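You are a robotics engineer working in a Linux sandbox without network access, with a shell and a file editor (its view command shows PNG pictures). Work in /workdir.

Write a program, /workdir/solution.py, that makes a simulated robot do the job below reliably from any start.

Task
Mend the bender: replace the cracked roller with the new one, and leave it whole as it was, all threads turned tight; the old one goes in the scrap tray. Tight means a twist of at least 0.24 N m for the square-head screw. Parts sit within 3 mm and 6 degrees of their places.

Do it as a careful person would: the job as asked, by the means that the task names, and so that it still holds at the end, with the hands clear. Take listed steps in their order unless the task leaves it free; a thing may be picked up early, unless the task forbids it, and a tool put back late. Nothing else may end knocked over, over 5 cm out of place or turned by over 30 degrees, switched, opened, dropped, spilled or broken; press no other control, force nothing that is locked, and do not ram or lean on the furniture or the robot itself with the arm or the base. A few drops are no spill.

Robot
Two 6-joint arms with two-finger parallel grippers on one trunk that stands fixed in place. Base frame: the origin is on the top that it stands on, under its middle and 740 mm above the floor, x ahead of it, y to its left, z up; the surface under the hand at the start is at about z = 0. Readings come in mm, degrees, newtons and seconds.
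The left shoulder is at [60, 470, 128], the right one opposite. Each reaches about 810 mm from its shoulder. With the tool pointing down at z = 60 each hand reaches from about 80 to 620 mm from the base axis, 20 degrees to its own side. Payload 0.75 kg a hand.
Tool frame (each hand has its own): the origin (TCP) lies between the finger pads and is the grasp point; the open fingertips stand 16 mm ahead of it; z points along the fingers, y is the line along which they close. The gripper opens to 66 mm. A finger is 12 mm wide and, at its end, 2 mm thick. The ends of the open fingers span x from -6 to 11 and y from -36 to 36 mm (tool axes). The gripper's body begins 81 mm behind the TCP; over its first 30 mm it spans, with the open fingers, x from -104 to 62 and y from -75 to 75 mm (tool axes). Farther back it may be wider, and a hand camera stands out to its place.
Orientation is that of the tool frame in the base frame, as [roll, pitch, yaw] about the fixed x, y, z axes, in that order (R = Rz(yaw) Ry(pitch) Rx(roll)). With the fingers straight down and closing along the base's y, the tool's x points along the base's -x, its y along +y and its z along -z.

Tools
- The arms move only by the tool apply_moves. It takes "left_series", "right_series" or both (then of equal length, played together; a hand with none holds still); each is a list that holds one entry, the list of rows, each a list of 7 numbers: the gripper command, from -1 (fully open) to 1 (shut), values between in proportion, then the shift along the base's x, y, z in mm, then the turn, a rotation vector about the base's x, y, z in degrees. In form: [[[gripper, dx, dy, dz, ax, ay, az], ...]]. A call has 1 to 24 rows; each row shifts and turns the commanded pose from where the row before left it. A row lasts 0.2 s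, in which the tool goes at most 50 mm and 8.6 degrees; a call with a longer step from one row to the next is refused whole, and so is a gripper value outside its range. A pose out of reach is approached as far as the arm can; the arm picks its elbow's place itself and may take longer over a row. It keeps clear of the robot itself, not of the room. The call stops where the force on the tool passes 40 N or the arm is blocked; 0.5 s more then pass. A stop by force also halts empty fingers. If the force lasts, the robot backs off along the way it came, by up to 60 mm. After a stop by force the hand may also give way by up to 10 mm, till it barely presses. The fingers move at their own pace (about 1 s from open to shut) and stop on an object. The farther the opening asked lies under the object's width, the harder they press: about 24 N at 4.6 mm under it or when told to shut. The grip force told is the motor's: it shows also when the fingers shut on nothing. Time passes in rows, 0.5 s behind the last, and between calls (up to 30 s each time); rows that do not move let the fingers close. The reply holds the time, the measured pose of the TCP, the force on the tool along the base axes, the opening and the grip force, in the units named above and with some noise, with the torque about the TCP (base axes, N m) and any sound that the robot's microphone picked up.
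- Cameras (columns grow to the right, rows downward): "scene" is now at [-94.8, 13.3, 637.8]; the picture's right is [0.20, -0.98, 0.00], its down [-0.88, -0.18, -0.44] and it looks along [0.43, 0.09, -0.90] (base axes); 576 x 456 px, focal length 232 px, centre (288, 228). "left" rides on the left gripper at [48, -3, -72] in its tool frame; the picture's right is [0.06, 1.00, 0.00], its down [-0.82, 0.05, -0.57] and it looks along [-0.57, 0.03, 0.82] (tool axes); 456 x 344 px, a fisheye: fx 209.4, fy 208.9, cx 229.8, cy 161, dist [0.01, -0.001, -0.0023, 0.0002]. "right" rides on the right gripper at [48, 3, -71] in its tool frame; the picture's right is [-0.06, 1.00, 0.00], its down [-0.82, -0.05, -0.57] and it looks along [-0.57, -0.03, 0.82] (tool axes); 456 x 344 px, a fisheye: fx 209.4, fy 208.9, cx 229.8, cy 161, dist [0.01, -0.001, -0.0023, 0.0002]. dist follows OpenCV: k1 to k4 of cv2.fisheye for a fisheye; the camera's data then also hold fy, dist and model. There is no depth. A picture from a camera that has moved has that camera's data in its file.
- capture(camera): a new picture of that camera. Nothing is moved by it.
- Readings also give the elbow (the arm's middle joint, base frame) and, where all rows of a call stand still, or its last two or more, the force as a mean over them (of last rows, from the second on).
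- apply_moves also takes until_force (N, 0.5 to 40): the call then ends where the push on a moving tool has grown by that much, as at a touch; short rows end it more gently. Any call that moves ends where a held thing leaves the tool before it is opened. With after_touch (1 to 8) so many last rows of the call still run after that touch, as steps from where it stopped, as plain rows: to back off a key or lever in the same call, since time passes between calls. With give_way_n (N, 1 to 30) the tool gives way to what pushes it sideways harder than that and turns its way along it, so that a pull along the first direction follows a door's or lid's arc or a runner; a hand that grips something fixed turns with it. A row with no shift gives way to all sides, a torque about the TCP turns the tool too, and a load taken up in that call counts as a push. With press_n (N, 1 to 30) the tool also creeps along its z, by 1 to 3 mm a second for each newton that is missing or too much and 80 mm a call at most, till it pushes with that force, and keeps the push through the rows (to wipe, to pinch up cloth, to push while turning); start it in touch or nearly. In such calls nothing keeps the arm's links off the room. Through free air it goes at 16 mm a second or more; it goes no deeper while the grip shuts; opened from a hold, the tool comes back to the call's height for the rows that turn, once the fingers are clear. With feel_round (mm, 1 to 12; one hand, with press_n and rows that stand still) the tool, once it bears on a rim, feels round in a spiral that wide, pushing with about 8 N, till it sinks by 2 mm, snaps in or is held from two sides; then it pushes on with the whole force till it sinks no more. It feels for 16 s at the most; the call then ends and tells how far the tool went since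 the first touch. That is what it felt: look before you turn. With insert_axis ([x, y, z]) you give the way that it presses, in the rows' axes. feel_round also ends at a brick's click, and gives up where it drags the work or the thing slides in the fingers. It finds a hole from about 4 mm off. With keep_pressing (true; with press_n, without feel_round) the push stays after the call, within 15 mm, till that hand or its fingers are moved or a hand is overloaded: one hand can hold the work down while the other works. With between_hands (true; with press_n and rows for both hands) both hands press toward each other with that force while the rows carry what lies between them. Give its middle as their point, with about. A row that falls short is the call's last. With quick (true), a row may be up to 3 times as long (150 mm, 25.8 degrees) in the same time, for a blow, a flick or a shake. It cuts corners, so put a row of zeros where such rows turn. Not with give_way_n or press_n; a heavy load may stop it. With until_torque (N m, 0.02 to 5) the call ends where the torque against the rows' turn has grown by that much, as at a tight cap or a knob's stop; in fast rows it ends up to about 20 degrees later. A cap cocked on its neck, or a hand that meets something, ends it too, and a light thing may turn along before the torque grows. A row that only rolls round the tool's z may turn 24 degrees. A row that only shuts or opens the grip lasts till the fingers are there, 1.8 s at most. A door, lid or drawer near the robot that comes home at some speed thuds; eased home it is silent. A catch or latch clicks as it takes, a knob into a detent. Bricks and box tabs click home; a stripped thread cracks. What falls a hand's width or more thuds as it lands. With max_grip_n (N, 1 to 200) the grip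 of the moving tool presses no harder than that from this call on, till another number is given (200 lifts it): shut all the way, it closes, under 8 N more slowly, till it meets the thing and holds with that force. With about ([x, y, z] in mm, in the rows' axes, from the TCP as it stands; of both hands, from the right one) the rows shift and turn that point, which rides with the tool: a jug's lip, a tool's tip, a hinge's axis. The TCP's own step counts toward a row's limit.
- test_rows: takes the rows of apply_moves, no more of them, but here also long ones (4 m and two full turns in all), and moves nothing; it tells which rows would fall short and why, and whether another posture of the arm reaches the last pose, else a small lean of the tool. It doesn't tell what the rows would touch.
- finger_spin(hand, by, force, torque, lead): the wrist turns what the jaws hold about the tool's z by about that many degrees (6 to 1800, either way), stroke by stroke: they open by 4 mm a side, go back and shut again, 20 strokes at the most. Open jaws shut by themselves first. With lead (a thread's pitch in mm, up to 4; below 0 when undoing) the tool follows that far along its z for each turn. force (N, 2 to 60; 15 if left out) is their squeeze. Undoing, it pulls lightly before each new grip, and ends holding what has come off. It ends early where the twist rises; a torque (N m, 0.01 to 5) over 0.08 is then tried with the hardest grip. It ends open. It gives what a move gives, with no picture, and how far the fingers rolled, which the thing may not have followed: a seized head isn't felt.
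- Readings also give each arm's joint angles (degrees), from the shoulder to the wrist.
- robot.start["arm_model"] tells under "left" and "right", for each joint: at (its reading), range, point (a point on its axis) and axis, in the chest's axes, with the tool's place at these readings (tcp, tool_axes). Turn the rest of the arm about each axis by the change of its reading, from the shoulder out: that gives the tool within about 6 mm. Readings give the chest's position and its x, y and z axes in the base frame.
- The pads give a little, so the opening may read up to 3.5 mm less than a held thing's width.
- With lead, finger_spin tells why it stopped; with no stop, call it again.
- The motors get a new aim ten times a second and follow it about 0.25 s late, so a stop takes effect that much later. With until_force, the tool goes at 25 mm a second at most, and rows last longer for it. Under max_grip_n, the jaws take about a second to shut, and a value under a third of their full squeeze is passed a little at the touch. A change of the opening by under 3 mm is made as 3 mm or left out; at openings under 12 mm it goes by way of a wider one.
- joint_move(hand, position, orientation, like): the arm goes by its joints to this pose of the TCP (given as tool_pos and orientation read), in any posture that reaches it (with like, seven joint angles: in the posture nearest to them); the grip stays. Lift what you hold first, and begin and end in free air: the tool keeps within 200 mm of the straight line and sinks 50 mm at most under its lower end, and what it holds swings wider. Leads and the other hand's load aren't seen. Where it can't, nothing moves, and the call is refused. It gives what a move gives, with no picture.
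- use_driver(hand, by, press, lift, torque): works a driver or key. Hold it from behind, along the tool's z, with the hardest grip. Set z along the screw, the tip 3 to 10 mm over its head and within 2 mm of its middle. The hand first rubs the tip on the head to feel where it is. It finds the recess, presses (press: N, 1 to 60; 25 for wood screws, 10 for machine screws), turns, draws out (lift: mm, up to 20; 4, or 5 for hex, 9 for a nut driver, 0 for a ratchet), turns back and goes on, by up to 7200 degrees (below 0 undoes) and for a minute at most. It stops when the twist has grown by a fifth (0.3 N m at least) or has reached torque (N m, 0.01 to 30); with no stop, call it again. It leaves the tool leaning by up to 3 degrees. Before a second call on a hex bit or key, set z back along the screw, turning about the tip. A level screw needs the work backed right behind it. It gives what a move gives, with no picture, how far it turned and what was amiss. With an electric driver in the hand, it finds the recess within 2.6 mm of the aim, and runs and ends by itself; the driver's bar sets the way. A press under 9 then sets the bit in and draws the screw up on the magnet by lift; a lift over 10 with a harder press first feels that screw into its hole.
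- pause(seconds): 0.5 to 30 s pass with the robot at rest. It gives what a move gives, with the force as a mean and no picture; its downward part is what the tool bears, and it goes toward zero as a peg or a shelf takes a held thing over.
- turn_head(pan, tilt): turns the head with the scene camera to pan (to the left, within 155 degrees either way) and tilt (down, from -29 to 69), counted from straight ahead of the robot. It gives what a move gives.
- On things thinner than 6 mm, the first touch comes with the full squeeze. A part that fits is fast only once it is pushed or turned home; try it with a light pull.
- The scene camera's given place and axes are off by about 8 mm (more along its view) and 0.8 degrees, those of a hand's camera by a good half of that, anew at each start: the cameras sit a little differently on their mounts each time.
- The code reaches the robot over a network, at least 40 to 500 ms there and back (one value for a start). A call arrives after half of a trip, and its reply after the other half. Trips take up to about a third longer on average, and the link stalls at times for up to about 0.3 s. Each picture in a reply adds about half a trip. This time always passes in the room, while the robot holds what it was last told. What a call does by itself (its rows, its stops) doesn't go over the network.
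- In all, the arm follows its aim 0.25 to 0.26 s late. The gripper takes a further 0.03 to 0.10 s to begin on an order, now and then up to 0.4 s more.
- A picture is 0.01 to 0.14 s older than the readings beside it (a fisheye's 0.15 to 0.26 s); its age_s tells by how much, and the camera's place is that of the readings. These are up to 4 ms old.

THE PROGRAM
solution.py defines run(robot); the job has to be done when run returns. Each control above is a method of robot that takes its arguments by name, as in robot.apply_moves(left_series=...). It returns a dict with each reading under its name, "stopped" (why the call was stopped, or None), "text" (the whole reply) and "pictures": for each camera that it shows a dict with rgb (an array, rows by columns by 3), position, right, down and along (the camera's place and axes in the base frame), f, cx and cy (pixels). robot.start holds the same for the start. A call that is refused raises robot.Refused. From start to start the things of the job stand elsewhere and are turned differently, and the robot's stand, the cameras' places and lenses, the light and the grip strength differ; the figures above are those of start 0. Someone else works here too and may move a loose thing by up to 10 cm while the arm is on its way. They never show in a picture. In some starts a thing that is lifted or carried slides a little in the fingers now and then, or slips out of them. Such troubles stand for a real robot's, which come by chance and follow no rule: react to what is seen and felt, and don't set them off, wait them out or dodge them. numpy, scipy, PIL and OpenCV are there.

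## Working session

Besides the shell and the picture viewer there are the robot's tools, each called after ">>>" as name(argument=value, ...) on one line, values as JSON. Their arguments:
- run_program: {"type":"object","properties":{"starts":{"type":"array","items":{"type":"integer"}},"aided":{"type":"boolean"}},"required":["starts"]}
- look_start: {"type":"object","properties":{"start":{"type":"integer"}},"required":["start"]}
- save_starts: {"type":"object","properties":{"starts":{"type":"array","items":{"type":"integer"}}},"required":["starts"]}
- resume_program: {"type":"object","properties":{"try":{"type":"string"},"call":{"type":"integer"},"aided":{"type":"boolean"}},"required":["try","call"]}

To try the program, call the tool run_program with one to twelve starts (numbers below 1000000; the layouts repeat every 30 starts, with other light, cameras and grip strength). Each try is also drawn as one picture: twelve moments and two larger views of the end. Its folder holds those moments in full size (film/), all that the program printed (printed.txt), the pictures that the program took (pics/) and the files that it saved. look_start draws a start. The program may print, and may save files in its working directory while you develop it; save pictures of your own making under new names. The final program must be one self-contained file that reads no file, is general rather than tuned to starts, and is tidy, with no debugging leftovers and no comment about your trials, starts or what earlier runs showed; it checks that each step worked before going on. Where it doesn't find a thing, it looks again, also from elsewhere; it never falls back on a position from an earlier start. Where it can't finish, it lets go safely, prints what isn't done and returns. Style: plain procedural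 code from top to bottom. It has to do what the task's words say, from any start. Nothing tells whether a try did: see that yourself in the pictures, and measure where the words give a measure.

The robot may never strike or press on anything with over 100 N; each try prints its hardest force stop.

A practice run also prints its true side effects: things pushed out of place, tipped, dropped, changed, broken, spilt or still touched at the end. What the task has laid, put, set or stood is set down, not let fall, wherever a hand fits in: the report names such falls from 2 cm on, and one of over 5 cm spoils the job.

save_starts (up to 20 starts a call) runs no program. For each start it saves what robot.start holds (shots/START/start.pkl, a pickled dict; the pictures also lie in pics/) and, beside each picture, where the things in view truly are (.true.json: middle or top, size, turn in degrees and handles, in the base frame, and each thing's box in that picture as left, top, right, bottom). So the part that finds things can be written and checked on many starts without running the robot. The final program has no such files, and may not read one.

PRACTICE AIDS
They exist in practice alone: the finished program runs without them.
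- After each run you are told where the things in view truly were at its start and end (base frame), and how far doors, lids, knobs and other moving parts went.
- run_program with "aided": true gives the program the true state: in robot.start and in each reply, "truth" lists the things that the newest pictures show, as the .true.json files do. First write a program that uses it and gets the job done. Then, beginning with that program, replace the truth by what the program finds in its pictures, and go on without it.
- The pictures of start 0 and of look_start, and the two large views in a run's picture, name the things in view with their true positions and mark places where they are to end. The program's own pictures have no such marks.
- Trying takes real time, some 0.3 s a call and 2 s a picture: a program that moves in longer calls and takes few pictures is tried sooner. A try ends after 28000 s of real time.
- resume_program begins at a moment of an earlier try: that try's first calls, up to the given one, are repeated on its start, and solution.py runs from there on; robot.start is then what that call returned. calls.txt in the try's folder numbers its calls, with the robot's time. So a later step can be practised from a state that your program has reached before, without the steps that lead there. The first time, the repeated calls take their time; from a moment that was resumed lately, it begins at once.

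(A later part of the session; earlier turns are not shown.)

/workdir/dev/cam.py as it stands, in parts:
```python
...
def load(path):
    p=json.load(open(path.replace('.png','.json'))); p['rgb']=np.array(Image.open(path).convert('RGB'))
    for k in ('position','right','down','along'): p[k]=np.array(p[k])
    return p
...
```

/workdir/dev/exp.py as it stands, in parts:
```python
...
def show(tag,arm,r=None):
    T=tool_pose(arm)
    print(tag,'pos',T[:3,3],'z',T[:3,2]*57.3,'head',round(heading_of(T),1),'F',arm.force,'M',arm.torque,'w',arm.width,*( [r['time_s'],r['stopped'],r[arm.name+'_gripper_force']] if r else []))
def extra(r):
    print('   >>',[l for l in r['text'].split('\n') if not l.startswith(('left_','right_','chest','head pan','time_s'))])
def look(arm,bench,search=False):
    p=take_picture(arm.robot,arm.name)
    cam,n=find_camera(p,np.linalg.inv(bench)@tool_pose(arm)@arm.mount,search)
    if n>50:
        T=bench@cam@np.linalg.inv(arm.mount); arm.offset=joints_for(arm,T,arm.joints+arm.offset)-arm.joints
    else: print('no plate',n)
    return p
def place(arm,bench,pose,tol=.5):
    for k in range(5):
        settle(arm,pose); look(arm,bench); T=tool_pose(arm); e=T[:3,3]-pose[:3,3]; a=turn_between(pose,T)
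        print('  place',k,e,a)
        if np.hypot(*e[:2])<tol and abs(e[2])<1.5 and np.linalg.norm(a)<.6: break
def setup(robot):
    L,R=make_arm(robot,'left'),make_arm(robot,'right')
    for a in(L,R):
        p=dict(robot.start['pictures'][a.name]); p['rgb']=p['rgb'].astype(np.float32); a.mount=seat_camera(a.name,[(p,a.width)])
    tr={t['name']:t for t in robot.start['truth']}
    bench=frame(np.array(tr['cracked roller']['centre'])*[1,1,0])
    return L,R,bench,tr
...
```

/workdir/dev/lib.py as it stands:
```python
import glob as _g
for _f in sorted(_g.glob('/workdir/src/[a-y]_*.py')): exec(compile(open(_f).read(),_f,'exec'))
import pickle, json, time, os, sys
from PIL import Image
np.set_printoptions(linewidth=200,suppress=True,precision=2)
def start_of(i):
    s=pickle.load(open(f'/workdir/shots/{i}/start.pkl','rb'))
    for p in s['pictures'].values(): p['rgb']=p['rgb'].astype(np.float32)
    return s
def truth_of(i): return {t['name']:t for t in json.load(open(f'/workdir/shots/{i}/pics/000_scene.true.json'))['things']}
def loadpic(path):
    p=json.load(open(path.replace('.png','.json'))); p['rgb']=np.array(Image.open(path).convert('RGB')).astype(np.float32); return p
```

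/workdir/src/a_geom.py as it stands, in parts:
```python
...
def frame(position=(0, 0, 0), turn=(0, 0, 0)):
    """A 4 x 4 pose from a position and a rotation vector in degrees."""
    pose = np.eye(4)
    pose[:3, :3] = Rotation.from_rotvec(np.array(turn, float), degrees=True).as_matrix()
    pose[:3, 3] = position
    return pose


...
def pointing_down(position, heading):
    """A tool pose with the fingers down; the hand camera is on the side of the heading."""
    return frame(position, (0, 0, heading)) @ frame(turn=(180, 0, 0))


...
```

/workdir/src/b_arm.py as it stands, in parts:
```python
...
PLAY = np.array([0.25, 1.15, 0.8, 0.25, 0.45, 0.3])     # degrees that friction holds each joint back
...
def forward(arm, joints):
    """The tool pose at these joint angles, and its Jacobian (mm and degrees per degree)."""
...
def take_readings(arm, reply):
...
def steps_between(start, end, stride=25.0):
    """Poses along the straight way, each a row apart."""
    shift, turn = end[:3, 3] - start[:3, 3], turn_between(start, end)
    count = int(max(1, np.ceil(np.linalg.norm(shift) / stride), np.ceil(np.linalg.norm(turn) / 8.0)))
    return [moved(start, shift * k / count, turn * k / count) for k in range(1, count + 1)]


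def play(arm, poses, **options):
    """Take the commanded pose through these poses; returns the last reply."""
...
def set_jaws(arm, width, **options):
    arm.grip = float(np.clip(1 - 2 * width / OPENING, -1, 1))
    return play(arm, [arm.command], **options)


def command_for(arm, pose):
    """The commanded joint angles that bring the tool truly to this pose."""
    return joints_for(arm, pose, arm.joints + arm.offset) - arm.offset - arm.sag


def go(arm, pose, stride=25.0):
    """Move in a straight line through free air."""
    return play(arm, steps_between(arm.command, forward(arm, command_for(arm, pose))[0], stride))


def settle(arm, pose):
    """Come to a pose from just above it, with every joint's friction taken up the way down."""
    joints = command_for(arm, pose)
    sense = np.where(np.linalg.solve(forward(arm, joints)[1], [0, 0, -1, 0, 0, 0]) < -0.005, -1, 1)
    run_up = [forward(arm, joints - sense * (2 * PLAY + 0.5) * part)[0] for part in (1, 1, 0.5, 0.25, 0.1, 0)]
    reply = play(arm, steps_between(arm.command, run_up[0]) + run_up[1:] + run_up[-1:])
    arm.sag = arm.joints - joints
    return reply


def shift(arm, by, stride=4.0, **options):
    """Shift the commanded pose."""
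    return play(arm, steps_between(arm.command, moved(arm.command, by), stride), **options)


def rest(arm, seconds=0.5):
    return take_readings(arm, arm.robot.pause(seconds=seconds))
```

>>> resume_program(try="006_start9", call=21, aided=true)

```text
start 9: the program ran to its end; ended at 62 s after 50 calls; force stops 0; side effects: bender screw is still touched; picture: runs/007_start9/film.png
truly, at the start (base frame, mm): new roller middle [135.0, -165.0, 11.0], turned 180.0 degrees; bending lever middle [305.0, -50.0, 32.0], turned -90.0 degrees; cover disc middle [305.0, 45.0, 51.0], turned -90.0 degrees; square-head screw middle [305.0, 45.0, 55.0], turned -90.0 degrees; cracked roller middle [305.0, 45.0, 23.0], turned -90.0 degrees; bender scrap top [306.0, 317.0, 4.0], turned -82.0 degrees; box key middle [290.0, -339.0, 63.0], turned -79.0 degrees; scrap tray middle [306.0, 317.0, 18.0], turned -82.0 degrees; leaflet middle [608.0, -157.0, 133.0], turned -102.0 degrees; key stand middle [290.0, -339.0, 14.0], turned -79.0 degrees
truly, at the end (base frame, mm): new roller middle [135.0, -165.0, 11.0], turned 180.0 degrees; bending lever middle [305.0, -50.0, 32.0], turned -90.0 degrees; cover disc middle [305.0, 45.0, 50.0], turned -90.0 degrees; square-head screw middle [305.0, 45.0, 55.0], turned -105.0 degrees; cracked roller middle [305.0, 45.0, 23.0], turned -90.0 degrees; bender scrap top [306.0, 317.0, 4.0], turned -82.0 degrees; box key middle [290.0, -339.0, 63.0], turned -79.0 degrees; key stand middle [290.0, -339.0, 14.0], turned -79.0 degrees; scrap tray middle [306.0, 317.0, 18.0], turned -82.0 degrees; leaflet middle [608.0, -157.0, 133.0], turned -102.0 degrees
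]
turn 5 head 87.2 lag -1.08 M [-0.17 -0.05  0.19] F [-1.2  3.8  1.3] w 10.6 33.0 None []
   truth square-head screw [305.0, 45.0, 55.0] -92.0 0
turn 6 head 85.7 lag -1.08 M [-0.15 -0.04  0.22] F [-0.4  4.   0.3] w 10.6 32.9 None []
turn 7 head 84.3 lag -1.18 M [-0.13 -0.08  0.25] F [-1.   4.6  0.8] w 10.6 33.4 None []
turn 8 head 82.9 lag -1.28 M [-0.16 -0.19  0.25] F [-2.1  4.7  0.6] w 11.0 32.4 None []
turn 9 head 81.6 lag -1.48 M [-0.22 -0.13  0.26] F [-1.6  3.6  0.5] w 11.0 32.5 None []
turn 10 head 80.2 lag -1.58 M [-0.18 -0.13  0.32] F [-0.4  3.1  0.3] w 11.0 32.7 None []
turn 11 head 79.0 lag -1.88 M [-0.27 -0.16  0.28] F [-1.   3.9 -1.3] w 11.0 32.7 None []
   truth square-head screw [305.0, 45.0, 55.0] -98.0 0
turn 12 head 77.4 lag -1.78 M [-0.24 -0.15  0.35] F [-0.7  3.3  0.5] w 11.0 33.2 None []
turn 13 head 76.0 lag -1.88 M [-0.24 -0.18  0.38] F [-1.4  5.6  0.8] w 11.0 32.8 None []
turn 14 head 74.5 lag -1.88 M [-0.18 -0.18  0.39] F [-1.4  4.3  0.9] w 11.0 32.7 None []
turn 15 head 73.2 lag -2.08 M [-0.18 -0.2   0.41] F [-0.9  2.9 -0.1] w 11.0 33.0 None []
turn 16 head 71.3 lag -1.68 M [-0.06 -0.21  0.37] F [-1.2  2.9 -0.1] w 11.4 32.6 None []
turn 17 head 70.0 lag -1.88 M [-0.1  -0.15  0.36] F [-0.8  3.3  0.8] w 11.4 33.1 None []
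   truth square-head screw [305.0, 45.0, 55.0] -102.0 0
turn 18 head 68.7 lag -1.98 M [-0.08 -0.17  0.36] F [-1.3  3.5  0.5] w 11.8 33.0 None []
turn 19 head 67.1 lag -1.98 M [-0.22 -0.22  0.38] F [-1.2  4.  -0.4] w 11.8 32.7 None []
turn 20 head 65.9 lag -2.18 M [-0.26 -0.18  0.36] F [-1.   2.8 -0.3] w 11.8 33.4 None []
turn 21 head 64.1 lag -1.98 M [-0.21 -0.15  0.39] F [-1.3  3.9  0.6] w 12.2 32.5 None []
turn 22 head 63.0 lag -2.28 M [-0.19 -0.14  0.37] F [-0.7  6.1  1.6] w 12.2 32.7 None []
turn 23 head 61.3 lag -2.08 M [-0.24 -0.18  0.4 ] F [-2.2  5.9  0.8] w 12.2 33.3 None []
   truth square-head screw [305.0, 45.0, 55.0] -104.0 0
turn 24 head 59.8 lag -2.08 M [-0.27 -0.16  0.38] F [-1.8  5.8 -0.4] w 12.5 33.3 None []
turn 25 head 58.2 lag -1.98 M [-0.2  -0.11  0.37] F [-2.4  5.6 -0.3] w 12.5 32.8 None []
turn 26 head 56.9 lag -2.18 M [-0.11 -0.1   0.33] F [-1.1  2.6  0.1] w 12.5 33.4 None []
turn 27 head 55.1 lag -1.88 M [-0.19 -0.09  0.37] F [-0.3  2.3  0.4] w 12.9 33.0 None []
turn 28 head 53.9 lag -2.18 M [-0.26 -0.13  0.36] F [-1.6  6.  -1. ] w 12.9 32.9 None []
turn 29 head 52.2 lag -1.98 M [-0.21 -0.08  0.41] F [-1.   5.1 -0.1] w 12.9 33.2 None []
   truth square-head screw [305.0, 45.0, 55.0] -105.0 0
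```

```bash
cd /workdir; head -18 runs/007*/printed.txt | cut -c1-130; cat > solution.py <<'EOF'
def run(robot):
    z=[[[1,0,0,0,0,0,0]]]
    robot.apply_moves(left_series=z,right_series=z)
    r=robot.pause(seconds=1)
    open('/workdir/grips.txt','a').write('%s %s %s %s\n'%(r['left_gripper_force'],r['right_gripper_force'],r['left_gripper_width'],r['time_s']))
EOF
```

```text
at pos [303.    46.51  74.72] z [ -0.28   0.14 -57.3 ] head 89.8 F [-1.49  2.74  0.1 ] M [-0.11 -0.03 -0.01] w 29.6 30.3 None 0.0
shut head 89.9 lag -0.38 M [-0.16 -0.05  0.03] F [0.42 2.83 2.42] w 10.6 33.6 None []
undo head 90.0 lag 0.22 M [ 0.17  0.09 -0.12] F [ 3.2 -2.8  7.7] w 10.6 33.1 None []
undo head 90.7 lag 0.22 M [ 0.18  0.15 -0.14] F [ 4.  -3.1  8.4] w 10.6 32.7 None []
undo head 91.4 lag 0.22 M [ 0.04 -0.02 -0.12] F [0.  2.8 5.9] w 10.6 32.8 None []
undo head 92.2 lag 0.12 M [ 0.06  0.02 -0.11] F [1.8 0.9 6.4] w 10.6 32.7 None []
undo head 93.0 lag 0.02 M [ 0.05  0.03 -0.08] F [1.1 1.6 7.1] w 10.6 33.1 None []
undo head 93.2 lag 0.52 M [ 0.32  0.13 -0.11] F [ 2.5 -0.2 10.5] w 10.6 32.7 None []
undo head 93.7 lag 0.72 M [ 0.3   0.05 -0.11] F [ 3.3 -1.1 10.4] w 10.6 33.0 None []
undo head 94.6 lag 0.52 M [ 0.28  0.04 -0.12] F [2.3 0.7 8.5] w 10.6 32.5 None []
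turn 0 head 94.3 lag -0.68 M [0.15 0.01 0.08] F [0.3 1.3 4.9] w 10.6 32.8 None []
turn 1 head 93.0 lag -0.88 M [ 0.05 -0.01  0.11] F [0.  2.8 3.9] w 10.6 33.2 None []
turn 2 head 91.7 lag -1.08 M [-0.18 -0.09  0.16] F [-0.7  3.3  0. ] w 10.6 32.7 None []
turn 3 head 90.1 lag -0.98 M [-0.21 -0.09  0.13] F [-0.2  4.4 -0.7] w 10.6 32.8 None []
turn 4 head 88.8 lag -1.18 M [-0.15 -0.05  0.17] F [-0.9  3.5  0.7] w 10.6 33.4 None []
turn 5 head 87.2 lag -1.08 M [-0.17 -0.05  0.19] F [-1.2  3.8  1.3] w 10.6 33.0 None []
   truth square-head screw [305.0, 45.0, 55.0] -92.0 0
turn 6 head 85.7 lag -1.08 M [-0.15 -0.04  0.22] F [-0.4  4.   0.3] w 10.6 32.9 None []
```

>>> run_program(starts=[0,1,2,3,4,5,6,7])

```text
start 0: the program ran to its end; ended at 4 s after 2 calls; force stops 0; side effects: none; picture: runs/008_start0/film.png
truly, at the start (base frame, mm): new roller middle [196.0, -192.0, 11.0], turned 172.0 degrees; bending lever middle [305.0, -50.0, 32.0], turned -90.0 degrees; cover disc middle [305.0, 45.0, 51.0], turned -90.0 degrees; square-head screw middle [305.0, 45.0, 55.0], turned -90.0 degrees; cracked roller middle [305.0, 45.0, 23.0], turned -90.0 degrees; bender scrap top [226.0, 261.0, 4.0], turned -97.0 degrees; box key middle [345.0, -283.0, 63.0], turned -74.0 degrees; scrap tray middle [226.0, 261.0, 18.0], turned -97.0 degrees; key stand middle [345.0, -283.0, 14.0], turned -74.0 degrees; leaflet middle [609.0, -72.0, 133.0], turned -105.0 degrees
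truly, at the end (base frame, mm): new roller middle [196.0, -192.0, 11.0], turned 172.0 degrees; bending lever middle [305.0, -50.0, 32.0], turned -90.0 degrees; cover disc middle [305.0, 45.0, 51.0], turned -90.0 degrees; square-head screw middle [305.0, 45.0, 55.0], turned -90.0 degrees; cracked roller middle [305.0, 45.0, 23.0], turned -90.0 degrees; bender scrap top [226.0, 261.0, 4.0], turned -97.0 degrees; box key middle [345.0, -283.0, 63.0], turned -74.0 degrees; scrap tray middle [226.0, 261.0, 18.0], turned -97.0 degrees; key stand middle [345.0, -283.0, 14.0], turned -74.0 degrees; leaflet middle [609.0, -72.0, 133.0], turned -105.0 degrees

start 1: the program ran to its end; ended at 3 s after 2 calls; force stops 0; side effects: none; picture: runs/008_start1/film.png
truly, at the start (base frame, mm): new roller middle [112.0, -249.0, 11.0], turned -48.0 degrees; bending lever middle [205.0, -50.0, 32.0], turned -90.0 degrees; cover disc middle [205.0, 45.0, 51.0], turned -90.0 degrees; square-head screw middle [205.0, 45.0, 55.0], turned -90.0 degrees; cracked roller middle [205.0, 45.0, 23.0], turned -90.0 degrees; bender scrap top [140.0, 223.0, 4.0], turned -69.0 degrees; box key middle [223.0, -287.0, 63.0], turned -71.0 degrees; key stand middle [223.0, -287.0, 14.0], turned -71.0 degrees; leaflet middle [502.0, 55.0, 133.0], turned -88.0 degrees; scrap tray middle [140.0, 223.0, 18.0], turned -69.0 degrees
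truly, at the end (base frame, mm): new roller middle [112.0, -249.0, 11.0], turned -48.0 degrees; bending lever middle [205.0, -50.0, 32.0], turned -90.0 degrees; cover disc middle [205.0, 45.0, 51.0], turned -90.0 degrees; square-head screw middle [205.0, 45.0, 55.0], turned -90.0 degrees; cracked roller middle [205.0, 45.0, 23.0], turned -90.0 degrees; bender scrap top [140.0, 223.0, 4.0], turned -69.0 degrees; box key middle [223.0, -287.0, 63.0], turned -71.0 degrees; key stand middle [223.0, -287.0, 14.0], turned -71.0 degrees; leaflet middle [502.0, 55.0, 133.0], turned -88.0 degrees; scrap tray middle [140.0, 223.0, 18.0], turned -69.0 degrees

start 2: the program ran to its end; ended at 4 s after 2 calls; force stops 0; side effects: none; picture: runs/008_start2/film.png
truly, at the start (base frame, mm): new roller middle [204.0, -268.0, 11.0], turned 157.0 degrees; bending lever middle [205.0, 50.0, 32.0], turned -90.0 degrees; cover disc middle [205.0, 145.0, 51.0], turned -90.0 degrees; square-head screw middle [205.0, 145.0, 55.0], turned -90.0 degrees; cracked roller middle [205.0, 145.0, 23.0], turned -90.0 degrees; bender scrap top [306.0, 385.0, 4.0], turned -113.0 degrees; scrap tray middle [306.0, 385.0, 18.0], turned -113.0 degrees; reinforcing bar middle [245.0, -774.0, 17.0], turned -90.0 degrees; bar rack middle [245.0, -795.0, 10.0], turned -90.0 degrees; box key middle [194.0, -130.0, 63.0], turned -85.0 degrees; reinforcing bar middle [245.0, -816.0, 17.0], turned -90.0 degrees; key stand middle [194.0, -130.0, 14.0], turned -85.0 degrees
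truly, at the end (base frame, mm): new roller middle [204.0, -268.0, 11.0], turned 157.0 degrees; bending lever middle [205.0, 50.0, 32.0], turned -90.0 degrees; cover disc middle [205.0, 145.0, 51.0], turned -90.0 degrees; square-head screw middle [205.0, 145.0, 55.0], turned -90.0 degrees; cracked roller middle [205.0, 145.0, 23.0], turned -90.0 degrees; bender scrap top [306.0, 385.0, 4.0], turned -113.0 degrees; scrap tray middle [306.0, 385.0, 18.0], turned -113.0 degrees; reinforcing bar middle [245.0, -774.0, 17.0], turned -90.0 degrees; bar rack middle [245.0, -795.0, 10.0], turned -90.0 degrees; box key middle [194.0, -130.0, 63.0], turned -85.0 degrees; reinforcing bar middle [245.0, -816.0, 17.0], turned -90.0 degrees; key stand middle [194.0, -130.0, 14.0], turned -85.0 degrees

start 3: the program ran to its end; ended at 4 s after 2 calls; force stops 0; side effects: none; picture: runs/008_start3/film.png
truly, at the start (base frame, mm): new roller middle [400.0, -41.0, 11.0], turned 175.0 degrees; bending lever middle [305.0, 0.0, 32.0], turned -90.0 degrees; cover disc middle [305.0, 95.0, 51.0], turned -90.0 degrees; square-head screw middle [305.0, 95.0, 55.0], turned -90.0 degrees; cracked roller middle [305.0, 95.0, 23.0], turned -90.0 degrees; bender scrap top [418.0, 273.0, 4.0], turned -63.0 degrees; scrap tray middle [418.0, 273.0, 18.0], turned -63.0 degrees; box key middle [346.0, -268.0, 63.0], turned -100.0 degrees; key stand middle [346.0, -268.0, 14.0], turned -100.0 degrees; leaflet middle [636.0, 24.0, 133.0], turned -85.0 degrees
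truly, at the end (base frame, mm): new roller middle [400.0, -41.0, 11.0], turned 175.0 degrees; bending lever middle [305.0, 0.0, 32.0], turned -90.0 degrees; cover disc middle [305.0, 95.0, 51.0], turned -90.0 degrees; square-head screw middle [305.0, 95.0, 55.0], turned -90.0 degrees; cracked roller middle [305.0, 95.0, 23.0], turned -90.0 degrees; bender scrap top [418.0, 273.0, 4.0], turned -63.0 degrees; scrap tray middle [418.0, 273.0, 18.0], turned -63.0 degrees; box key middle [346.0, -268.0, 63.0], turned -100.0 degrees; key stand middle [346.0, -268.0, 14.0], turned -100.0 degrees; leaflet middle [636.0, 24.0, 133.0], turned -85.0 degrees

start 4: the program ran to its end; ended at 4 s after 2 calls; force stops 0; side effects: none; picture: runs/008_start4/film.png
truly, at the start (base frame, mm): new roller middle [436.0, -82.0, 11.0], turned 44.0 degrees; bending lever middle [305.0, -50.0, 32.0], turned -90.0 degrees; cover disc middle [305.0, 45.0, 51.0], turned -90.0 degrees; square-head screw middle [305.0, 45.0, 55.0], turned -90.0 degrees; cracked roller middle [305.0, 45.0, 23.0], turned -90.0 degrees; bender scrap top [271.0, 241.0, 4.0], turned -106.0 degrees; box key middle [311.0, -249.0, 63.0], turned -85.0 degrees; scrap tray middle [271.0, 241.0, 18.0], turned -106.0 degrees; key stand middle [311.0, -249.0, 14.0], turned -85.0 degrees; leaflet middle [625.0, -45.0, 133.0], turned -98.0 degrees
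truly, at the end (base frame, mm): new roller middle [436.0, -82.0, 11.0], turned 44.0 degrees; bending lever middle [305.0, -50.0, 32.0], turned -90.0 degrees; cover disc middle [305.0, 45.0, 51.0], turned -90.0 degrees; square-head screw middle [305.0, 45.0, 55.0], turned -90.0 degrees; cracked roller middle [305.0, 45.0, 23.0], turned -90.0 degrees; bender scrap top [271.0, 241.0, 4.0], turned -106.0 degrees; box key middle [311.0, -249.0, 63.0], turned -85.0 degrees; scrap tray middle [271.0, 241.0, 18.0], turned -106.0 degrees; key stand middle [311.0, -249.0, 14.0], turned -85.0 degrees; leaflet middle [625.0, -45.0, 133.0], turned -98.0 degrees

start 5: the program ran to its end; ended at 4 s after 2 calls; force stops 0; side effects: none; picture: runs/008_start5/film.png
truly, at the start (base frame, mm): new roller middle [317.0, 40.0, 11.0], turned 141.0 degrees; bending lever middle [205.0, -50.0, 32.0], turned -90.0 degrees; cover disc middle [205.0, 45.0, 51.0], turned -90.0 degrees; square-head screw middle [205.0, 45.0, 55.0], turned -90.0 degrees; cracked roller middle [205.0, 45.0, 23.0], turned -90.0 degrees; bender scrap top [321.0, 252.0, 4.0], turned -96.0 degrees; box key middle [321.0, -145.0, 63.0], turned -101.0 degrees; scrap tray middle [321.0, 252.0, 18.0], turned -96.0 degrees; key stand middle [321.0, -145.0, 14.0], turned -101.0 degrees; leaflet middle [554.0, 18.0, 133.0], turned -95.0 degrees
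truly, at the end (base frame, mm): new roller middle [317.0, 40.0, 11.0], turned 141.0 degrees; bending lever middle [205.0, -50.0, 32.0], turned -90.0 degrees; cover disc middle [205.0, 45.0, 51.0], turned -90.0 degrees; square-head screw middle [205.0, 45.0, 55.0], turned -90.0 degrees; cracked roller middle [205.0, 45.0, 23.0], turned -90.0 degrees; bender scrap top [321.0, 252.0, 4.0], turned -96.0 degrees; box key middle [321.0, -145.0, 63.0], turned -101.0 degrees; scrap tray middle [321.0, 252.0, 18.0], turned -96.0 degrees; key stand middle [321.0, -145.0, 14.0], turned -101.0 degrees; leaflet middle [554.0, 18.0, 133.0], turned -95.0 degrees

start 6: the program ran to its end; ended at 3 s after 2 calls; force stops 0; side effects: none; picture: runs/008_start6/film.png
truly, at the start (base frame, mm): new roller middle [66.0, -100.0, 11.0], turned -13.0 degrees; bending lever middle [305.0, -50.0, 32.0], turned -90.0 degrees; cover disc middle [305.0, 45.0, 51.0], turned -90.0 degrees; square-head screw middle [305.0, 45.0, 55.0], turned -90.0 degrees; cracked roller middle [305.0, 45.0, 23.0], turned -90.0 degrees; bender scrap top [433.0, 220.0, 4.0], turned -100.0 degrees; scrap tray middle [433.0, 220.0, 18.0], turned -100.0 degrees; box key middle [266.0, -319.0, 63.0], turned -113.0 degrees; leaflet middle [631.0, -122.0, 133.0], turned -79.0 degrees; key stand middle [266.0, -319.0, 14.0], turned -113.0 degrees
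truly, at the end (base frame, mm): new roller middle [66.0, -100.0, 11.0], turned -13.0 degrees; bending lever middle [305.0, -50.0, 32.0], turned -90.0 degrees; cover disc middle [305.0, 45.0, 51.0], turned -90.0 degrees; square-head screw middle [305.0, 45.0, 55.0], turned -90.0 degrees; cracked roller middle [305.0, 45.0, 23.0], turned -90.0 degrees; bender scrap top [433.0, 220.0, 4.0], turned -100.0 degrees; scrap tray middle [433.0, 220.0, 18.0], turned -100.0 degrees; box key middle [266.0, -319.0, 63.0], turned -113.0 degrees; leaflet middle [631.0, -122.0, 133.0], turned -79.0 degrees; key stand middle [266.0, -319.0, 14.0], turned -113.0 degrees

start 7: the program ran to its end; ended at 3 s after 2 calls; force stops 0; side effects: none; picture: runs/008_start7/film.png
truly, at the start (base frame, mm): new roller middle [134.0, -153.0, 11.0], turned -30.0 degrees; bending lever middle [255.0, -100.0, 32.0], turned -90.0 degrees; cover disc middle [255.0, -5.0, 51.0], turned -90.0 degrees; square-head screw middle [255.0, -5.0, 55.0], turned -90.0 degrees; cracked roller middle [255.0, -5.0, 23.0], turned -90.0 degrees; bender scrap top [243.0, 267.0, 4.0], turned -75.0 degrees; box key middle [275.0, -282.0, 63.0], turned -119.0 degrees; leaflet middle [519.0, 47.0, 133.0], turned -97.0 degrees; scrap tray middle [243.0, 267.0, 18.0], turned -75.0 degrees; key stand middle [275.0, -282.0, 14.0], turned -119.0 degrees
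truly, at the end (base frame, mm): new roller middle [134.0, -153.0, 11.0], turned -30.0 degrees; bending lever middle [255.0, -100.0, 32.0], turned -90.0 degrees; cover disc middle [255.0, -5.0, 51.0], turned -90.0 degrees; square-head screw middle [255.0, -5.0, 55.0], turned -90.0 degrees; cracked roller middle [255.0, -5.0, 23.0], turned -90.0 degrees; bender scrap top [243.0, 267.0, 4.0], turned -75.0 degrees; box key middle [275.0, -282.0, 63.0], turned -119.0 degrees; leaflet middle [519.0, 47.0, 133.0], turned -97.0 degrees; scrap tray middle [243.0, 267.0, 18.0], turned -75.0 degrees; key stand middle [275.0, -282.0, 14.0], turned -119.0 degrees
```

```bash
cd /workdir; cat grips.txt
```

```text
21.2 20.0 0.0 3.5
19.2 18.2 0.0 3.7
25.5 25.9 0.0 3.6
23.5 24.9 0.0 3.6
25.4 24.3 0.0 3.1
25.3 23.7 0.0 3.2
18.9 19.5 0.0 3.1
18.3 16.6 0.0 3.5
```

```bash
cd /workdir/dev; python3 - <<'EOF'
import pickle
for run in ('004_start0','004_start9'):
    log=pickle.load(open(f'../runs/{run}/log.pkl','rb'))
    print([(r['left_gripper_width'],r['left_gripper_force'],r['right_gripper_width'],r['right_gripper_force']) for t,c,r in log[-21:] if 'left_gripper_force' in r and t=='pause'])
EOF
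```

```text
[(0.0, 19.0, 66.1, 0.0), (0.0, 18.8, 66.1, 0.1), (0.0, 19.2, 53.1, 0.1), (0.0, 19.1, 40.0, 0.1), (0.0, 19.0, 26.1, 0.0), (0.0, 18.9, 13.0, 0.0), (0.0, 19.1, 0.0, 18.5)]
[(0.0, 25.9, 66.1, 0.0), (0.0, 25.7, 66.1, 0.0), (0.0, 26.1, 52.8, 0.1), (0.0, 25.4, 39.9, 0.1), (0.0, 25.6, 25.8, 0.0), (0.0, 25.4, 12.9, 0.0), (0.0, 25.8, 0.0, 25.9)]
```

```bash
cd /workdir; python3 - <<'EOF'
s=open('src/b_arm.py').read()
s=s.replace("(2 * PLAY + 0.5) * part)[0] for part in (1, 1, 0.5, 0.25, 0.1, 0)]","(2 * PLAY + 0.8) * part)[0] for part in (1, 1, 1, 0.5, 0.3, 0.2, 0.1, 0)]")
open('src/b_arm.py','w').write(s)
EOF
cat > solution.py <<'EOF'
exec(open('/workdir/dev/exp.py').read())
def run(robot):
    L,R,bench,tr=setup(robot); P=bench[:3,3]
    go(R,pointing_down((300,-300,220),180))
    go(L,pointing_down(P+[0,0,170],90)); rest(L); look(L,bench,True); show('hi',L)
    def yaw():
        c=robot.capture(camera='left'); return [t['yaw'] for t in c['truth'] if 'screw' in t['name']][0]
    y=-90
    for name,dx,z in [('slow',0,76.5),('slow',-2,76.5),('slow',-4,76.5),('slow',2,76.5),('slow',-2,75),('slow',-2,79),('fast',-2,76.5),('spin',-2,76.5)]:
        set_jaws(L,30)
        place(L,bench,pointing_down(P+[0,0,z+8],y+180)@frame((dx,0,0)))
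        shift(L,[0,0,-8]); r=set_jaws(L,0); r=rest(L); look(L,bench); show('shut',L,r)
        ax=P.copy(); 
        def about(a): return frame(ax)@frame(turn=(0,0,a))@frame(-ax)@L.command
        play(L,[about((-85-y)*k/4) for k in range(1,5)])
        out=[]
        if name=='slow':
            for k in range(9):
                r=play(L,[about(-2*i) for i in (1,2)]+[about(-4)]*2); out.append((L.torque[2],L.width))
        elif name=='fast':
            r=play(L,[about(-8*i) for i in (1,2,3,4)]); out.append((L.torque[2],L.width))
        else:
            r=take_readings(L,robot.finger_spin(hand='left',by=360,torque=0.3,lead=1.25)); extra(r)
        y=yaw(); print('RESULT',name,dx,z,'yaw',y,np.array(out).T.tolist())
        set_jaws(L,30); shift(L,[0,0,6])
EOF
```

```text
(no output)
```

>>> run_program(starts=[7], aided=true)

```text
start 7: the program ran to its end; ended at 277 s after 180 calls; force stops 0; side effects: none; picture: runs/009_start7/film.png
truly, at the start (base frame, mm): new roller middle [134.0, -153.0, 11.0], turned -30.0 degrees; bending lever middle [255.0, -100.0, 32.0], turned -90.0 degrees; cover disc middle [255.0, -5.0, 51.0], turned -90.0 degrees; square-head screw middle [255.0, -5.0, 55.0], turned -90.0 degrees; cracked roller middle [255.0, -5.0, 23.0], turned -90.0 degrees; bender scrap top [243.0, 267.0, 4.0], turned -75.0 degrees; box key middle [275.0, -282.0, 63.0], turned -119.0 degrees; leaflet middle [519.0, 47.0, 133.0], turned -97.0 degrees; scrap tray middle [243.0, 267.0, 18.0], turned -75.0 degrees; key stand middle [275.0, -282.0, 14.0], turned -119.0 degrees
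truly, at the end (base frame, mm): new roller middle [134.0, -153.0, 11.0], turned -30.0 degrees; bending lever middle [255.0, -100.0, 32.0], turned -90.0 degrees; cover disc middle [255.0, -5.0, 51.0], turned -90.0 degrees; square-head screw middle [255.0, -5.0, 55.0], turned -100.0 degrees; cracked roller middle [255.0, -5.0, 23.0], turned -90.0 degrees; bender scrap top [243.0, 267.0, 4.0], turned -75.0 degrees; box key middle [275.0, -282.0, 63.0], turned -119.0 degrees; key stand middle [275.0, -282.0, 14.0], turned -119.0 degrees; leaflet middle [519.0, 47.0, 133.0], turned -97.0 degrees; scrap tray middle [243.0, 267.0, 18.0], turned -75.0 degrees
 -0.06] w 10.9 56.4 None 31.7
RESULT slow -2 76.5 yaw -113.0 [[0.07, 0.21, 0.19, 0.28, 0.34, 0.38, 0.49, 0.55, 0.6], [10.9, 10.9, 10.9, 10.9, 10.9, 10.9, 11.2, 11.2, 11.5]]
  place 0 [-0.34  0.21  0.34] [0.18 0.12 0.07]
shut pos [253.63  -9.    76.03] z [ -0.03   0.17 -57.3 ] head 67.1 F [ 1.78 -1.99  7.32] M [ 0.12  0.03 -0.02] w 10.9 81.0 None 31.4
RESULT slow -4 76.5 yaw -113.0 [[-0.14, -0.13, -0.09, -0.1, -0.08, -0.06, 0.1, 0.26, 0.27], [13.7, 12.9, 12.3, 11.8, 11.2, 10.9, 10.9, 10.9, 11.5]]
  place 0 [ 0.67 -0.59  0.3 ] [-0.02  0.12 -0.38]
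  place 1 [-1.03  0.18 -2.3 ] [ 0.1  -0.13  0.4 ]
  place 2 [ 1.01 -0.22  2.66] [-0.08  0.17 -0.24]
  place 3 [-1.18 -0.02 -1.24] [ 0.12 -0.11 -0.  ]
  place 4 [0.22 0.36 0.47] [-0.19  0.04 -0.06]
shut pos [256.08  -3.26  76.1 ] z [ -0.    -0.15 -57.3 ] head 66.9 F [ 1.15 -1.21  6.91] M [ 0.14  0.04 -0.03] w 10.9 117.5 None 32.2
RESULT slow 2 76.5 yaw -112.0 [[0.04, -0.05, -0.04, -0.05, -0.02, -0.02, 0.09, 0.25, 0.27], [12.9, 12.3, 12.0, 11.5, 11.2, 10.9, 10.9, 10.9, 11.2]]
  place 0 [-0.15 -0.47 -0.25] [-0.14 -0.11 -0.02]
shut pos [254.3   -7.35  74.21] z [  0.2   -0.02 -57.3 ] head 67.9 F [0.47 0.76 4.11] M [-0.11  0.   -0.01] w 10.9 142.4 None 32.3
RESULT slow -2 75 yaw -110.0 [[0.16, 0.18, 0.29, 0.31, 0.38, 0.44, 0.5, 0.47, 0.53], [10.9, 10.9, 10.9, 10.9, 10.9, 11.2, 11.2, 11.8, 12.0]]
  place 0 [0.36 0.41 0.22] [-0.05 -0.18  0.01]
  place 1 [-0.65 -0.43 -0.72] [ 0.07  0.14 -0.02]
  place 2 [ 0.13 -0.37  0.57] [0.03 0.02 0.44]
shut pos [254.34  -7.47  79.84] z [  0.11   0.02 -57.3 ] head 70.4 F [ 1.21 -1.82  8.16] M [ 0.2   0.04 -0.04] w 10.9 172.9 None 31.7
RESULT slow -2 79 yaw -108.0 [[0.15, 0.2, 0.29, 0.28, 0.32, 0.41, 0.5, 0.47, 0.45], [10.9, 10.9, 10.9, 10.9, 10.9, 11.2, 11.2, 11.8, 12.3]]
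  place 0 [-0.34  0.31 -0.91] [-0.11  0.05 -0.36]
shut pos [254.79  -6.19  74.08] z [  0.01   0.15 -57.3 ] head 71.7 F [-0.44  4.38  0.72] M [-0.24 -0.08  0.02] w 10.9 197.1 None 32.5
RESULT fast -2 76.5 yaw -110.0 [[0.58], [11.5]]
  place 0 [-0.27 -0.86  0.13] [-0.09 -0.    0.2 ]
  place 1 [-0.35  0.83 -1.64] [ 0.24  0.06 -0.17]
  place 2 [ 0.96 -0.26  1.29] [-0.14  0.1   0.17]
  place 3 [-0.82 -0.06  0.26] [-0.04 -0.17 -0.08]
  place 4 [-0.12  0.11 -1.01] [ 0.12  0.04 -0.18]
shut pos [254.3   -7.62  76.37] z [  0.1   -0.05 -57.3 ] head 70.1 F [ 1.37 -1.46  8.13] M [0.18 0.06 0.  ] w 10.9 222.0 None 32.2
   >> ['fingers rolled: 112.0', 'strokes: 4', 'stopped: the grip shut on nothing']
RESULT spin -2 76.5 yaw -100.0 []
```

```bash
cd /workdir; head -14 runs/009*/printed.txt | cut -c1-200
```

```text
hi pos [258.57   1.32 171.26] z [ -1.4    1.38 -57.27] head 90.5 F [-3.78  9.04 -3.47] M [-0.09 -0.05  0.03] w 66.1
  place 0 [1.17 1.7  7.79] [-0.53  1.05 -0.29]
  place 1 [ 0.53  0.72 -0.94] [ 0.01 -0.09 -0.12]
  place 2 [-0.33  0.16  0.16] [ 0.07 -0.01  0.16]
shut pos [254.92  -5.23  76.8 ] z [  0.07   0.   -57.3 ] head 90.1 F [ 1.39 -1.61  8.09] M [ 0.1   0.04 -0.01] w 10.9 20.3 None 31.8
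RESULT slow 0 76.5 yaw -107.0 [[0.13, 0.13, 0.19, 0.27, 0.31, 0.41, 0.42, 0.38, 0.36], [10.9, 10.9, 10.9, 10.9, 10.9, 11.2, 11.2, 11.8, 12.6]]
  place 0 [ 1.31 -0.32 -0.56] [0.3  0.49 0.07]
  place 1 [-1.04 -0.19 -0.31] [ 0.17  0.07 -0.01]
  place 2 [ 0.71 -0.38  0.79] [-0.02  0.06 -0.05]
  place 3 [-0.94  0.14 -0.99] [-0.   -0.2  -0.12]
  place 4 [ 0.55  0.11 -0.04] [-0.07  0.03  0.26]
shut pos [254.79  -6.14  74.1 ] z [  0.08   0.24 -57.3 ] head 73.3 F [-0.65  4.    2.07] M [-0.13 -0.1  -0.06] w 10.9 56.4 None 31.7
RESULT slow -2 76.5 yaw -113.0 [[0.07, 0.21, 0.19, 0.28, 0.34, 0.38, 0.49, 0.55, 0.6], [10.9, 10.9, 10.9, 10.9, 10.9, 10.9, 11.2, 11.2, 11.5]]
  place 0 [-0.34  0.21  0.34] [0.18 0.12 0.07]
```

```bash
cd /workdir
cat > solution.py <<'EOF'
exec(open('/workdir/dev/exp.py').read())
def run(robot):
    L,R,bench,tr=setup(robot); P=bench[:3,3]
    go(R,pointing_down((300,-300,220),180))
    G=pointing_down(P+[0,0,120],90); go(L,G); rest(L); q0=command_for(L,G)
    sense = np.where(np.linalg.solve(forward(L, q0)[1], [0, 0, -1, 0, 0, 0]) < -0.005, -1, 1)
    rng=np.random.default_rng(0)
    B=2*PLAY+.8
    profs={'A':[B*p for p in (1,1,1,.5,.3,.2,.1,0,0)],'C':[B*p for p in (1,1,1,0,0)],'E':[B*p for p in (1,1,1,.5,0,0)],
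      'F':[B*p for p in (1,1,1,.66,.33,0,0)],
      'slow':[B]*3+[np.ones(6)*x for x in (.8,.7,.6,.5,.4,.3,.2,.1,0,0)],
      'dith':[(PLAY*1.6+.2)*(-1)**(i//2)*(1-(i//2)/8) for i in range(16)]+[0*B]*2,
      'buzz':[B]*3+[np.ones(6)*(.8-.08*i)+(PLAY*.5)*(i%2) for i in range(11)]+[0*B]}
    for name,pr in profs.items():
        E=[];X=[]
        for k in range(8):
            q=q0+rng.uniform(-.2,.2,6); Ts=[forward(L,q-sense*b)[0] for b in pr]
            play(L,steps_between(L.command,Ts[0],45)+Ts[1:]); E.append(L.joints-q); X.append(L.read[:3,3]-Ts[-1][:3,3])
        r=rest(L,1); drift=L.read[:3,3]-Ts[-1][:3,3]-X[-1]
        E=np.array(E)[1:];X=np.array(X)[1:]; print(name,'mean',E.mean(0),'std',E.std(0),'xyz',X.std(0),'drift',drift)
EOF
```

```text
(no output)
```

>>> run_program(starts=[7,9], aided=true)

```text
start 7: the program crashed; ended at 108 s after 49 calls; force stops 0; side effects: none; picture: runs/010_start7/film.png
truly, at the start (base frame, mm): new roller middle [134.0, -153.0, 11.0], turned -30.0 degrees; bending lever middle [255.0, -100.0, 32.0], turned -90.0 degrees; cover disc middle [255.0, -5.0, 51.0], turned -90.0 degrees; square-head screw middle [255.0, -5.0, 55.0], turned -90.0 degrees; cracked roller middle [255.0, -5.0, 23.0], turned -90.0 degrees; bender scrap top [243.0, 267.0, 4.0], turned -75.0 degrees; box key middle [275.0, -282.0, 63.0], turned -119.0 degrees; leaflet middle [519.0, 47.0, 133.0], turned -97.0 degrees; scrap tray middle [243.0, 267.0, 18.0], turned -75.0 degrees; key stand middle [275.0, -282.0, 14.0], turned -119.0 degrees
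truly, at the end (base frame, mm): new roller middle [134.0, -153.0, 11.0], turned -30.0 degrees; bending lever middle [255.0, -100.0, 32.0], turned -90.0 degrees; cover disc middle [255.0, -5.0, 51.0], turned -90.0 degrees; square-head screw middle [255.0, -5.0, 55.0], turned -90.0 degrees; cracked roller middle [255.0, -5.0, 23.0], turned -90.0 degrees; bender scrap top [243.0, 267.0, 4.0], turned -75.0 degrees; box key middle [275.0, -282.0, 63.0], turned -119.0 degrees; key stand middle [275.0, -282.0, 14.0], turned -119.0 degrees; leaflet middle [519.0, 47.0, 133.0], turned -97.0 degrees; scrap tray middle [243.0, 267.0, 18.0], turned -75.0 degrees
A mean [-0.66 -0.46 -0.54  1.17  0.92 -0.79] std [0.03 0.04 0.14 0.07 0.06 0.13] xyz [0.34 0.47 0.6 ] drift [-0.1  0.1 -0.5]
C mean [-0.74 -0.38 -0.79  1.04  1.06 -0.98] std [0.07 0.22 0.4  0.14 0.22 0.12] xyz [0.62 0.82 0.5 ] drift [-0.3  0.1 -1. ]
E mean [-0.66 -0.49 -0.53  1.09  0.92 -0.86] std [0.04 0.14 0.22 0.1  0.15 0.09] xyz [0.34 0.45 0.61] drift [-0.2  0.  -0.7]
F mean [-0.73 -0.41 -0.72  1.25  1.11 -0.89] std [0.05 0.17 0.28 0.07 0.21 0.18] xyz [0.37 0.4  0.96] drift [-0.4 -0.1 -0.8]
slow mean [-0.56 -0.71 -0.2   1.1   0.8  -0.57] std [0.09 0.24 0.29 0.13 0.26 0.21] xyz [0.62 0.23 1.14] drift [-0.3  0.  -0.5]
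Traceback (most recent call last):
  File "solution.py", line 18, in run
    play(L,steps_between(L.command,Ts[0],45)+Ts[1:]); E.append(L.joints-q); X.append(L.read[:3,3]-Ts[-1][:3,3])
    ~~~~^^^^^^^^^^^^^^^^^^^^^^^^^^^^^^^^^^^^^^^^^^^^
  File "/workdir/src/b_arm.py", line 92, in play
    reply = take_readings(arm, arm.robot.apply_moves(**{arm.name + "_series": [rows]}, **options))
                               ~~~~~~~~~~~~~~~~~~~~~^^^^^^^^^^^^^^^^^^^^^^^^^^^^^^^^^^^^^^^^^^^^^
Refused: row 3 steps farther than a row can; nothing moved

start 9: the program ran to its end; ended at 166 s after 66 calls; force stops 0; side effects: none; picture: runs/010_start9/film.png
truly, at the start (base frame, mm): new roller middle [135.0, -165.0, 11.0], turned 180.0 degrees; bending lever middle [305.0, -50.0, 32.0], turned -90.0 degrees; cover disc middle [305.0, 45.0, 51.0], turned -90.0 degrees; square-head screw middle [305.0, 45.0, 55.0], turned -90.0 degrees; cracked roller middle [305.0, 45.0, 23.0], turned -90.0 degrees; bender scrap top [306.0, 317.0, 4.0], turned -82.0 degrees; box key middle [290.0, -339.0, 63.0], turned -79.0 degrees; scrap tray middle [306.0, 317.0, 18.0], turned -82.0 degrees; leaflet middle [608.0, -157.0, 133.0], turned -102.0 degrees; key stand middle [290.0, -339.0, 14.0], turned -79.0 degrees
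truly, at the end (base frame, mm): new roller middle [135.0, -165.0, 11.0], turned 180.0 degrees; bending lever middle [305.0, -50.0, 32.0], turned -90.0 degrees; cover disc middle [305.0, 45.0, 51.0], turned -90.0 degrees; square-head screw middle [305.0, 45.0, 55.0], turned -90.0 degrees; cracked roller middle [305.0, 45.0, 23.0], turned -90.0 degrees; bender scrap top [306.0, 317.0, 4.0], turned -82.0 degrees; box key middle [290.0, -339.0, 63.0], turned -79.0 degrees; key stand middle [290.0, -339.0, 14.0], turned -79.0 degrees; scrap tray middle [306.0, 317.0, 18.0], turned -82.0 degrees; leaflet middle [608.0, -157.0, 133.0], turned -102.0 degrees
A mean [-0.53 -0.63  0.13  1.08  0.56 -0.68] std [0.06 0.15 0.35 0.09 0.25 0.19] xyz [0.45 0.75 1.04] drift [-0.2  0.1 -0.5]
C mean [-0.22 -0.61  0.05  0.94  0.64 -0.34] std [0.14 0.13 0.28 0.11 0.2  0.22] xyz [1.13 0.77 1.03] drift [-0.6 -0.1 -0.9]
E mean [-0.55 -0.41 -0.47  0.96  1.02 -0.7 ] std [0.13 0.09 0.26 0.07 0.14 0.21] xyz [0.83 0.91 0.95] drift [-0.2  0.2 -0.6]
F mean [-0.55 -0.51 -0.28  1.    0.88 -0.59] std [0.15 0.17 0.18 0.06 0.19 0.19] xyz [1.12 0.8  1.26] drift [-0.3  0.2 -0.5]
slow mean [-0.38 -0.71  0.52  0.96  0.34 -0.61] std [0.09 0.22 0.45 0.08 0.36 0.25] xyz [0.88 0.51 0.68] drift [-0.2  0.1 -0.8]
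dith mean [-0.23  0.41  1.07  1.24  0.11 -0.37] std [0.06 0.3  0.29 0.05 0.19 0.1 ] xyz [0.57 0.74 1.76] drift [ 0.   0.2 -0.2]
buzz mean [-0.51 -0.77  0.6   1.15  0.41 -0.78] std [0.12 0.18 0.21 0.17 0.23 0.2 ] xyz [0.68 0.45 0.91] drift [-0.1 -0.1 -0.1]
```

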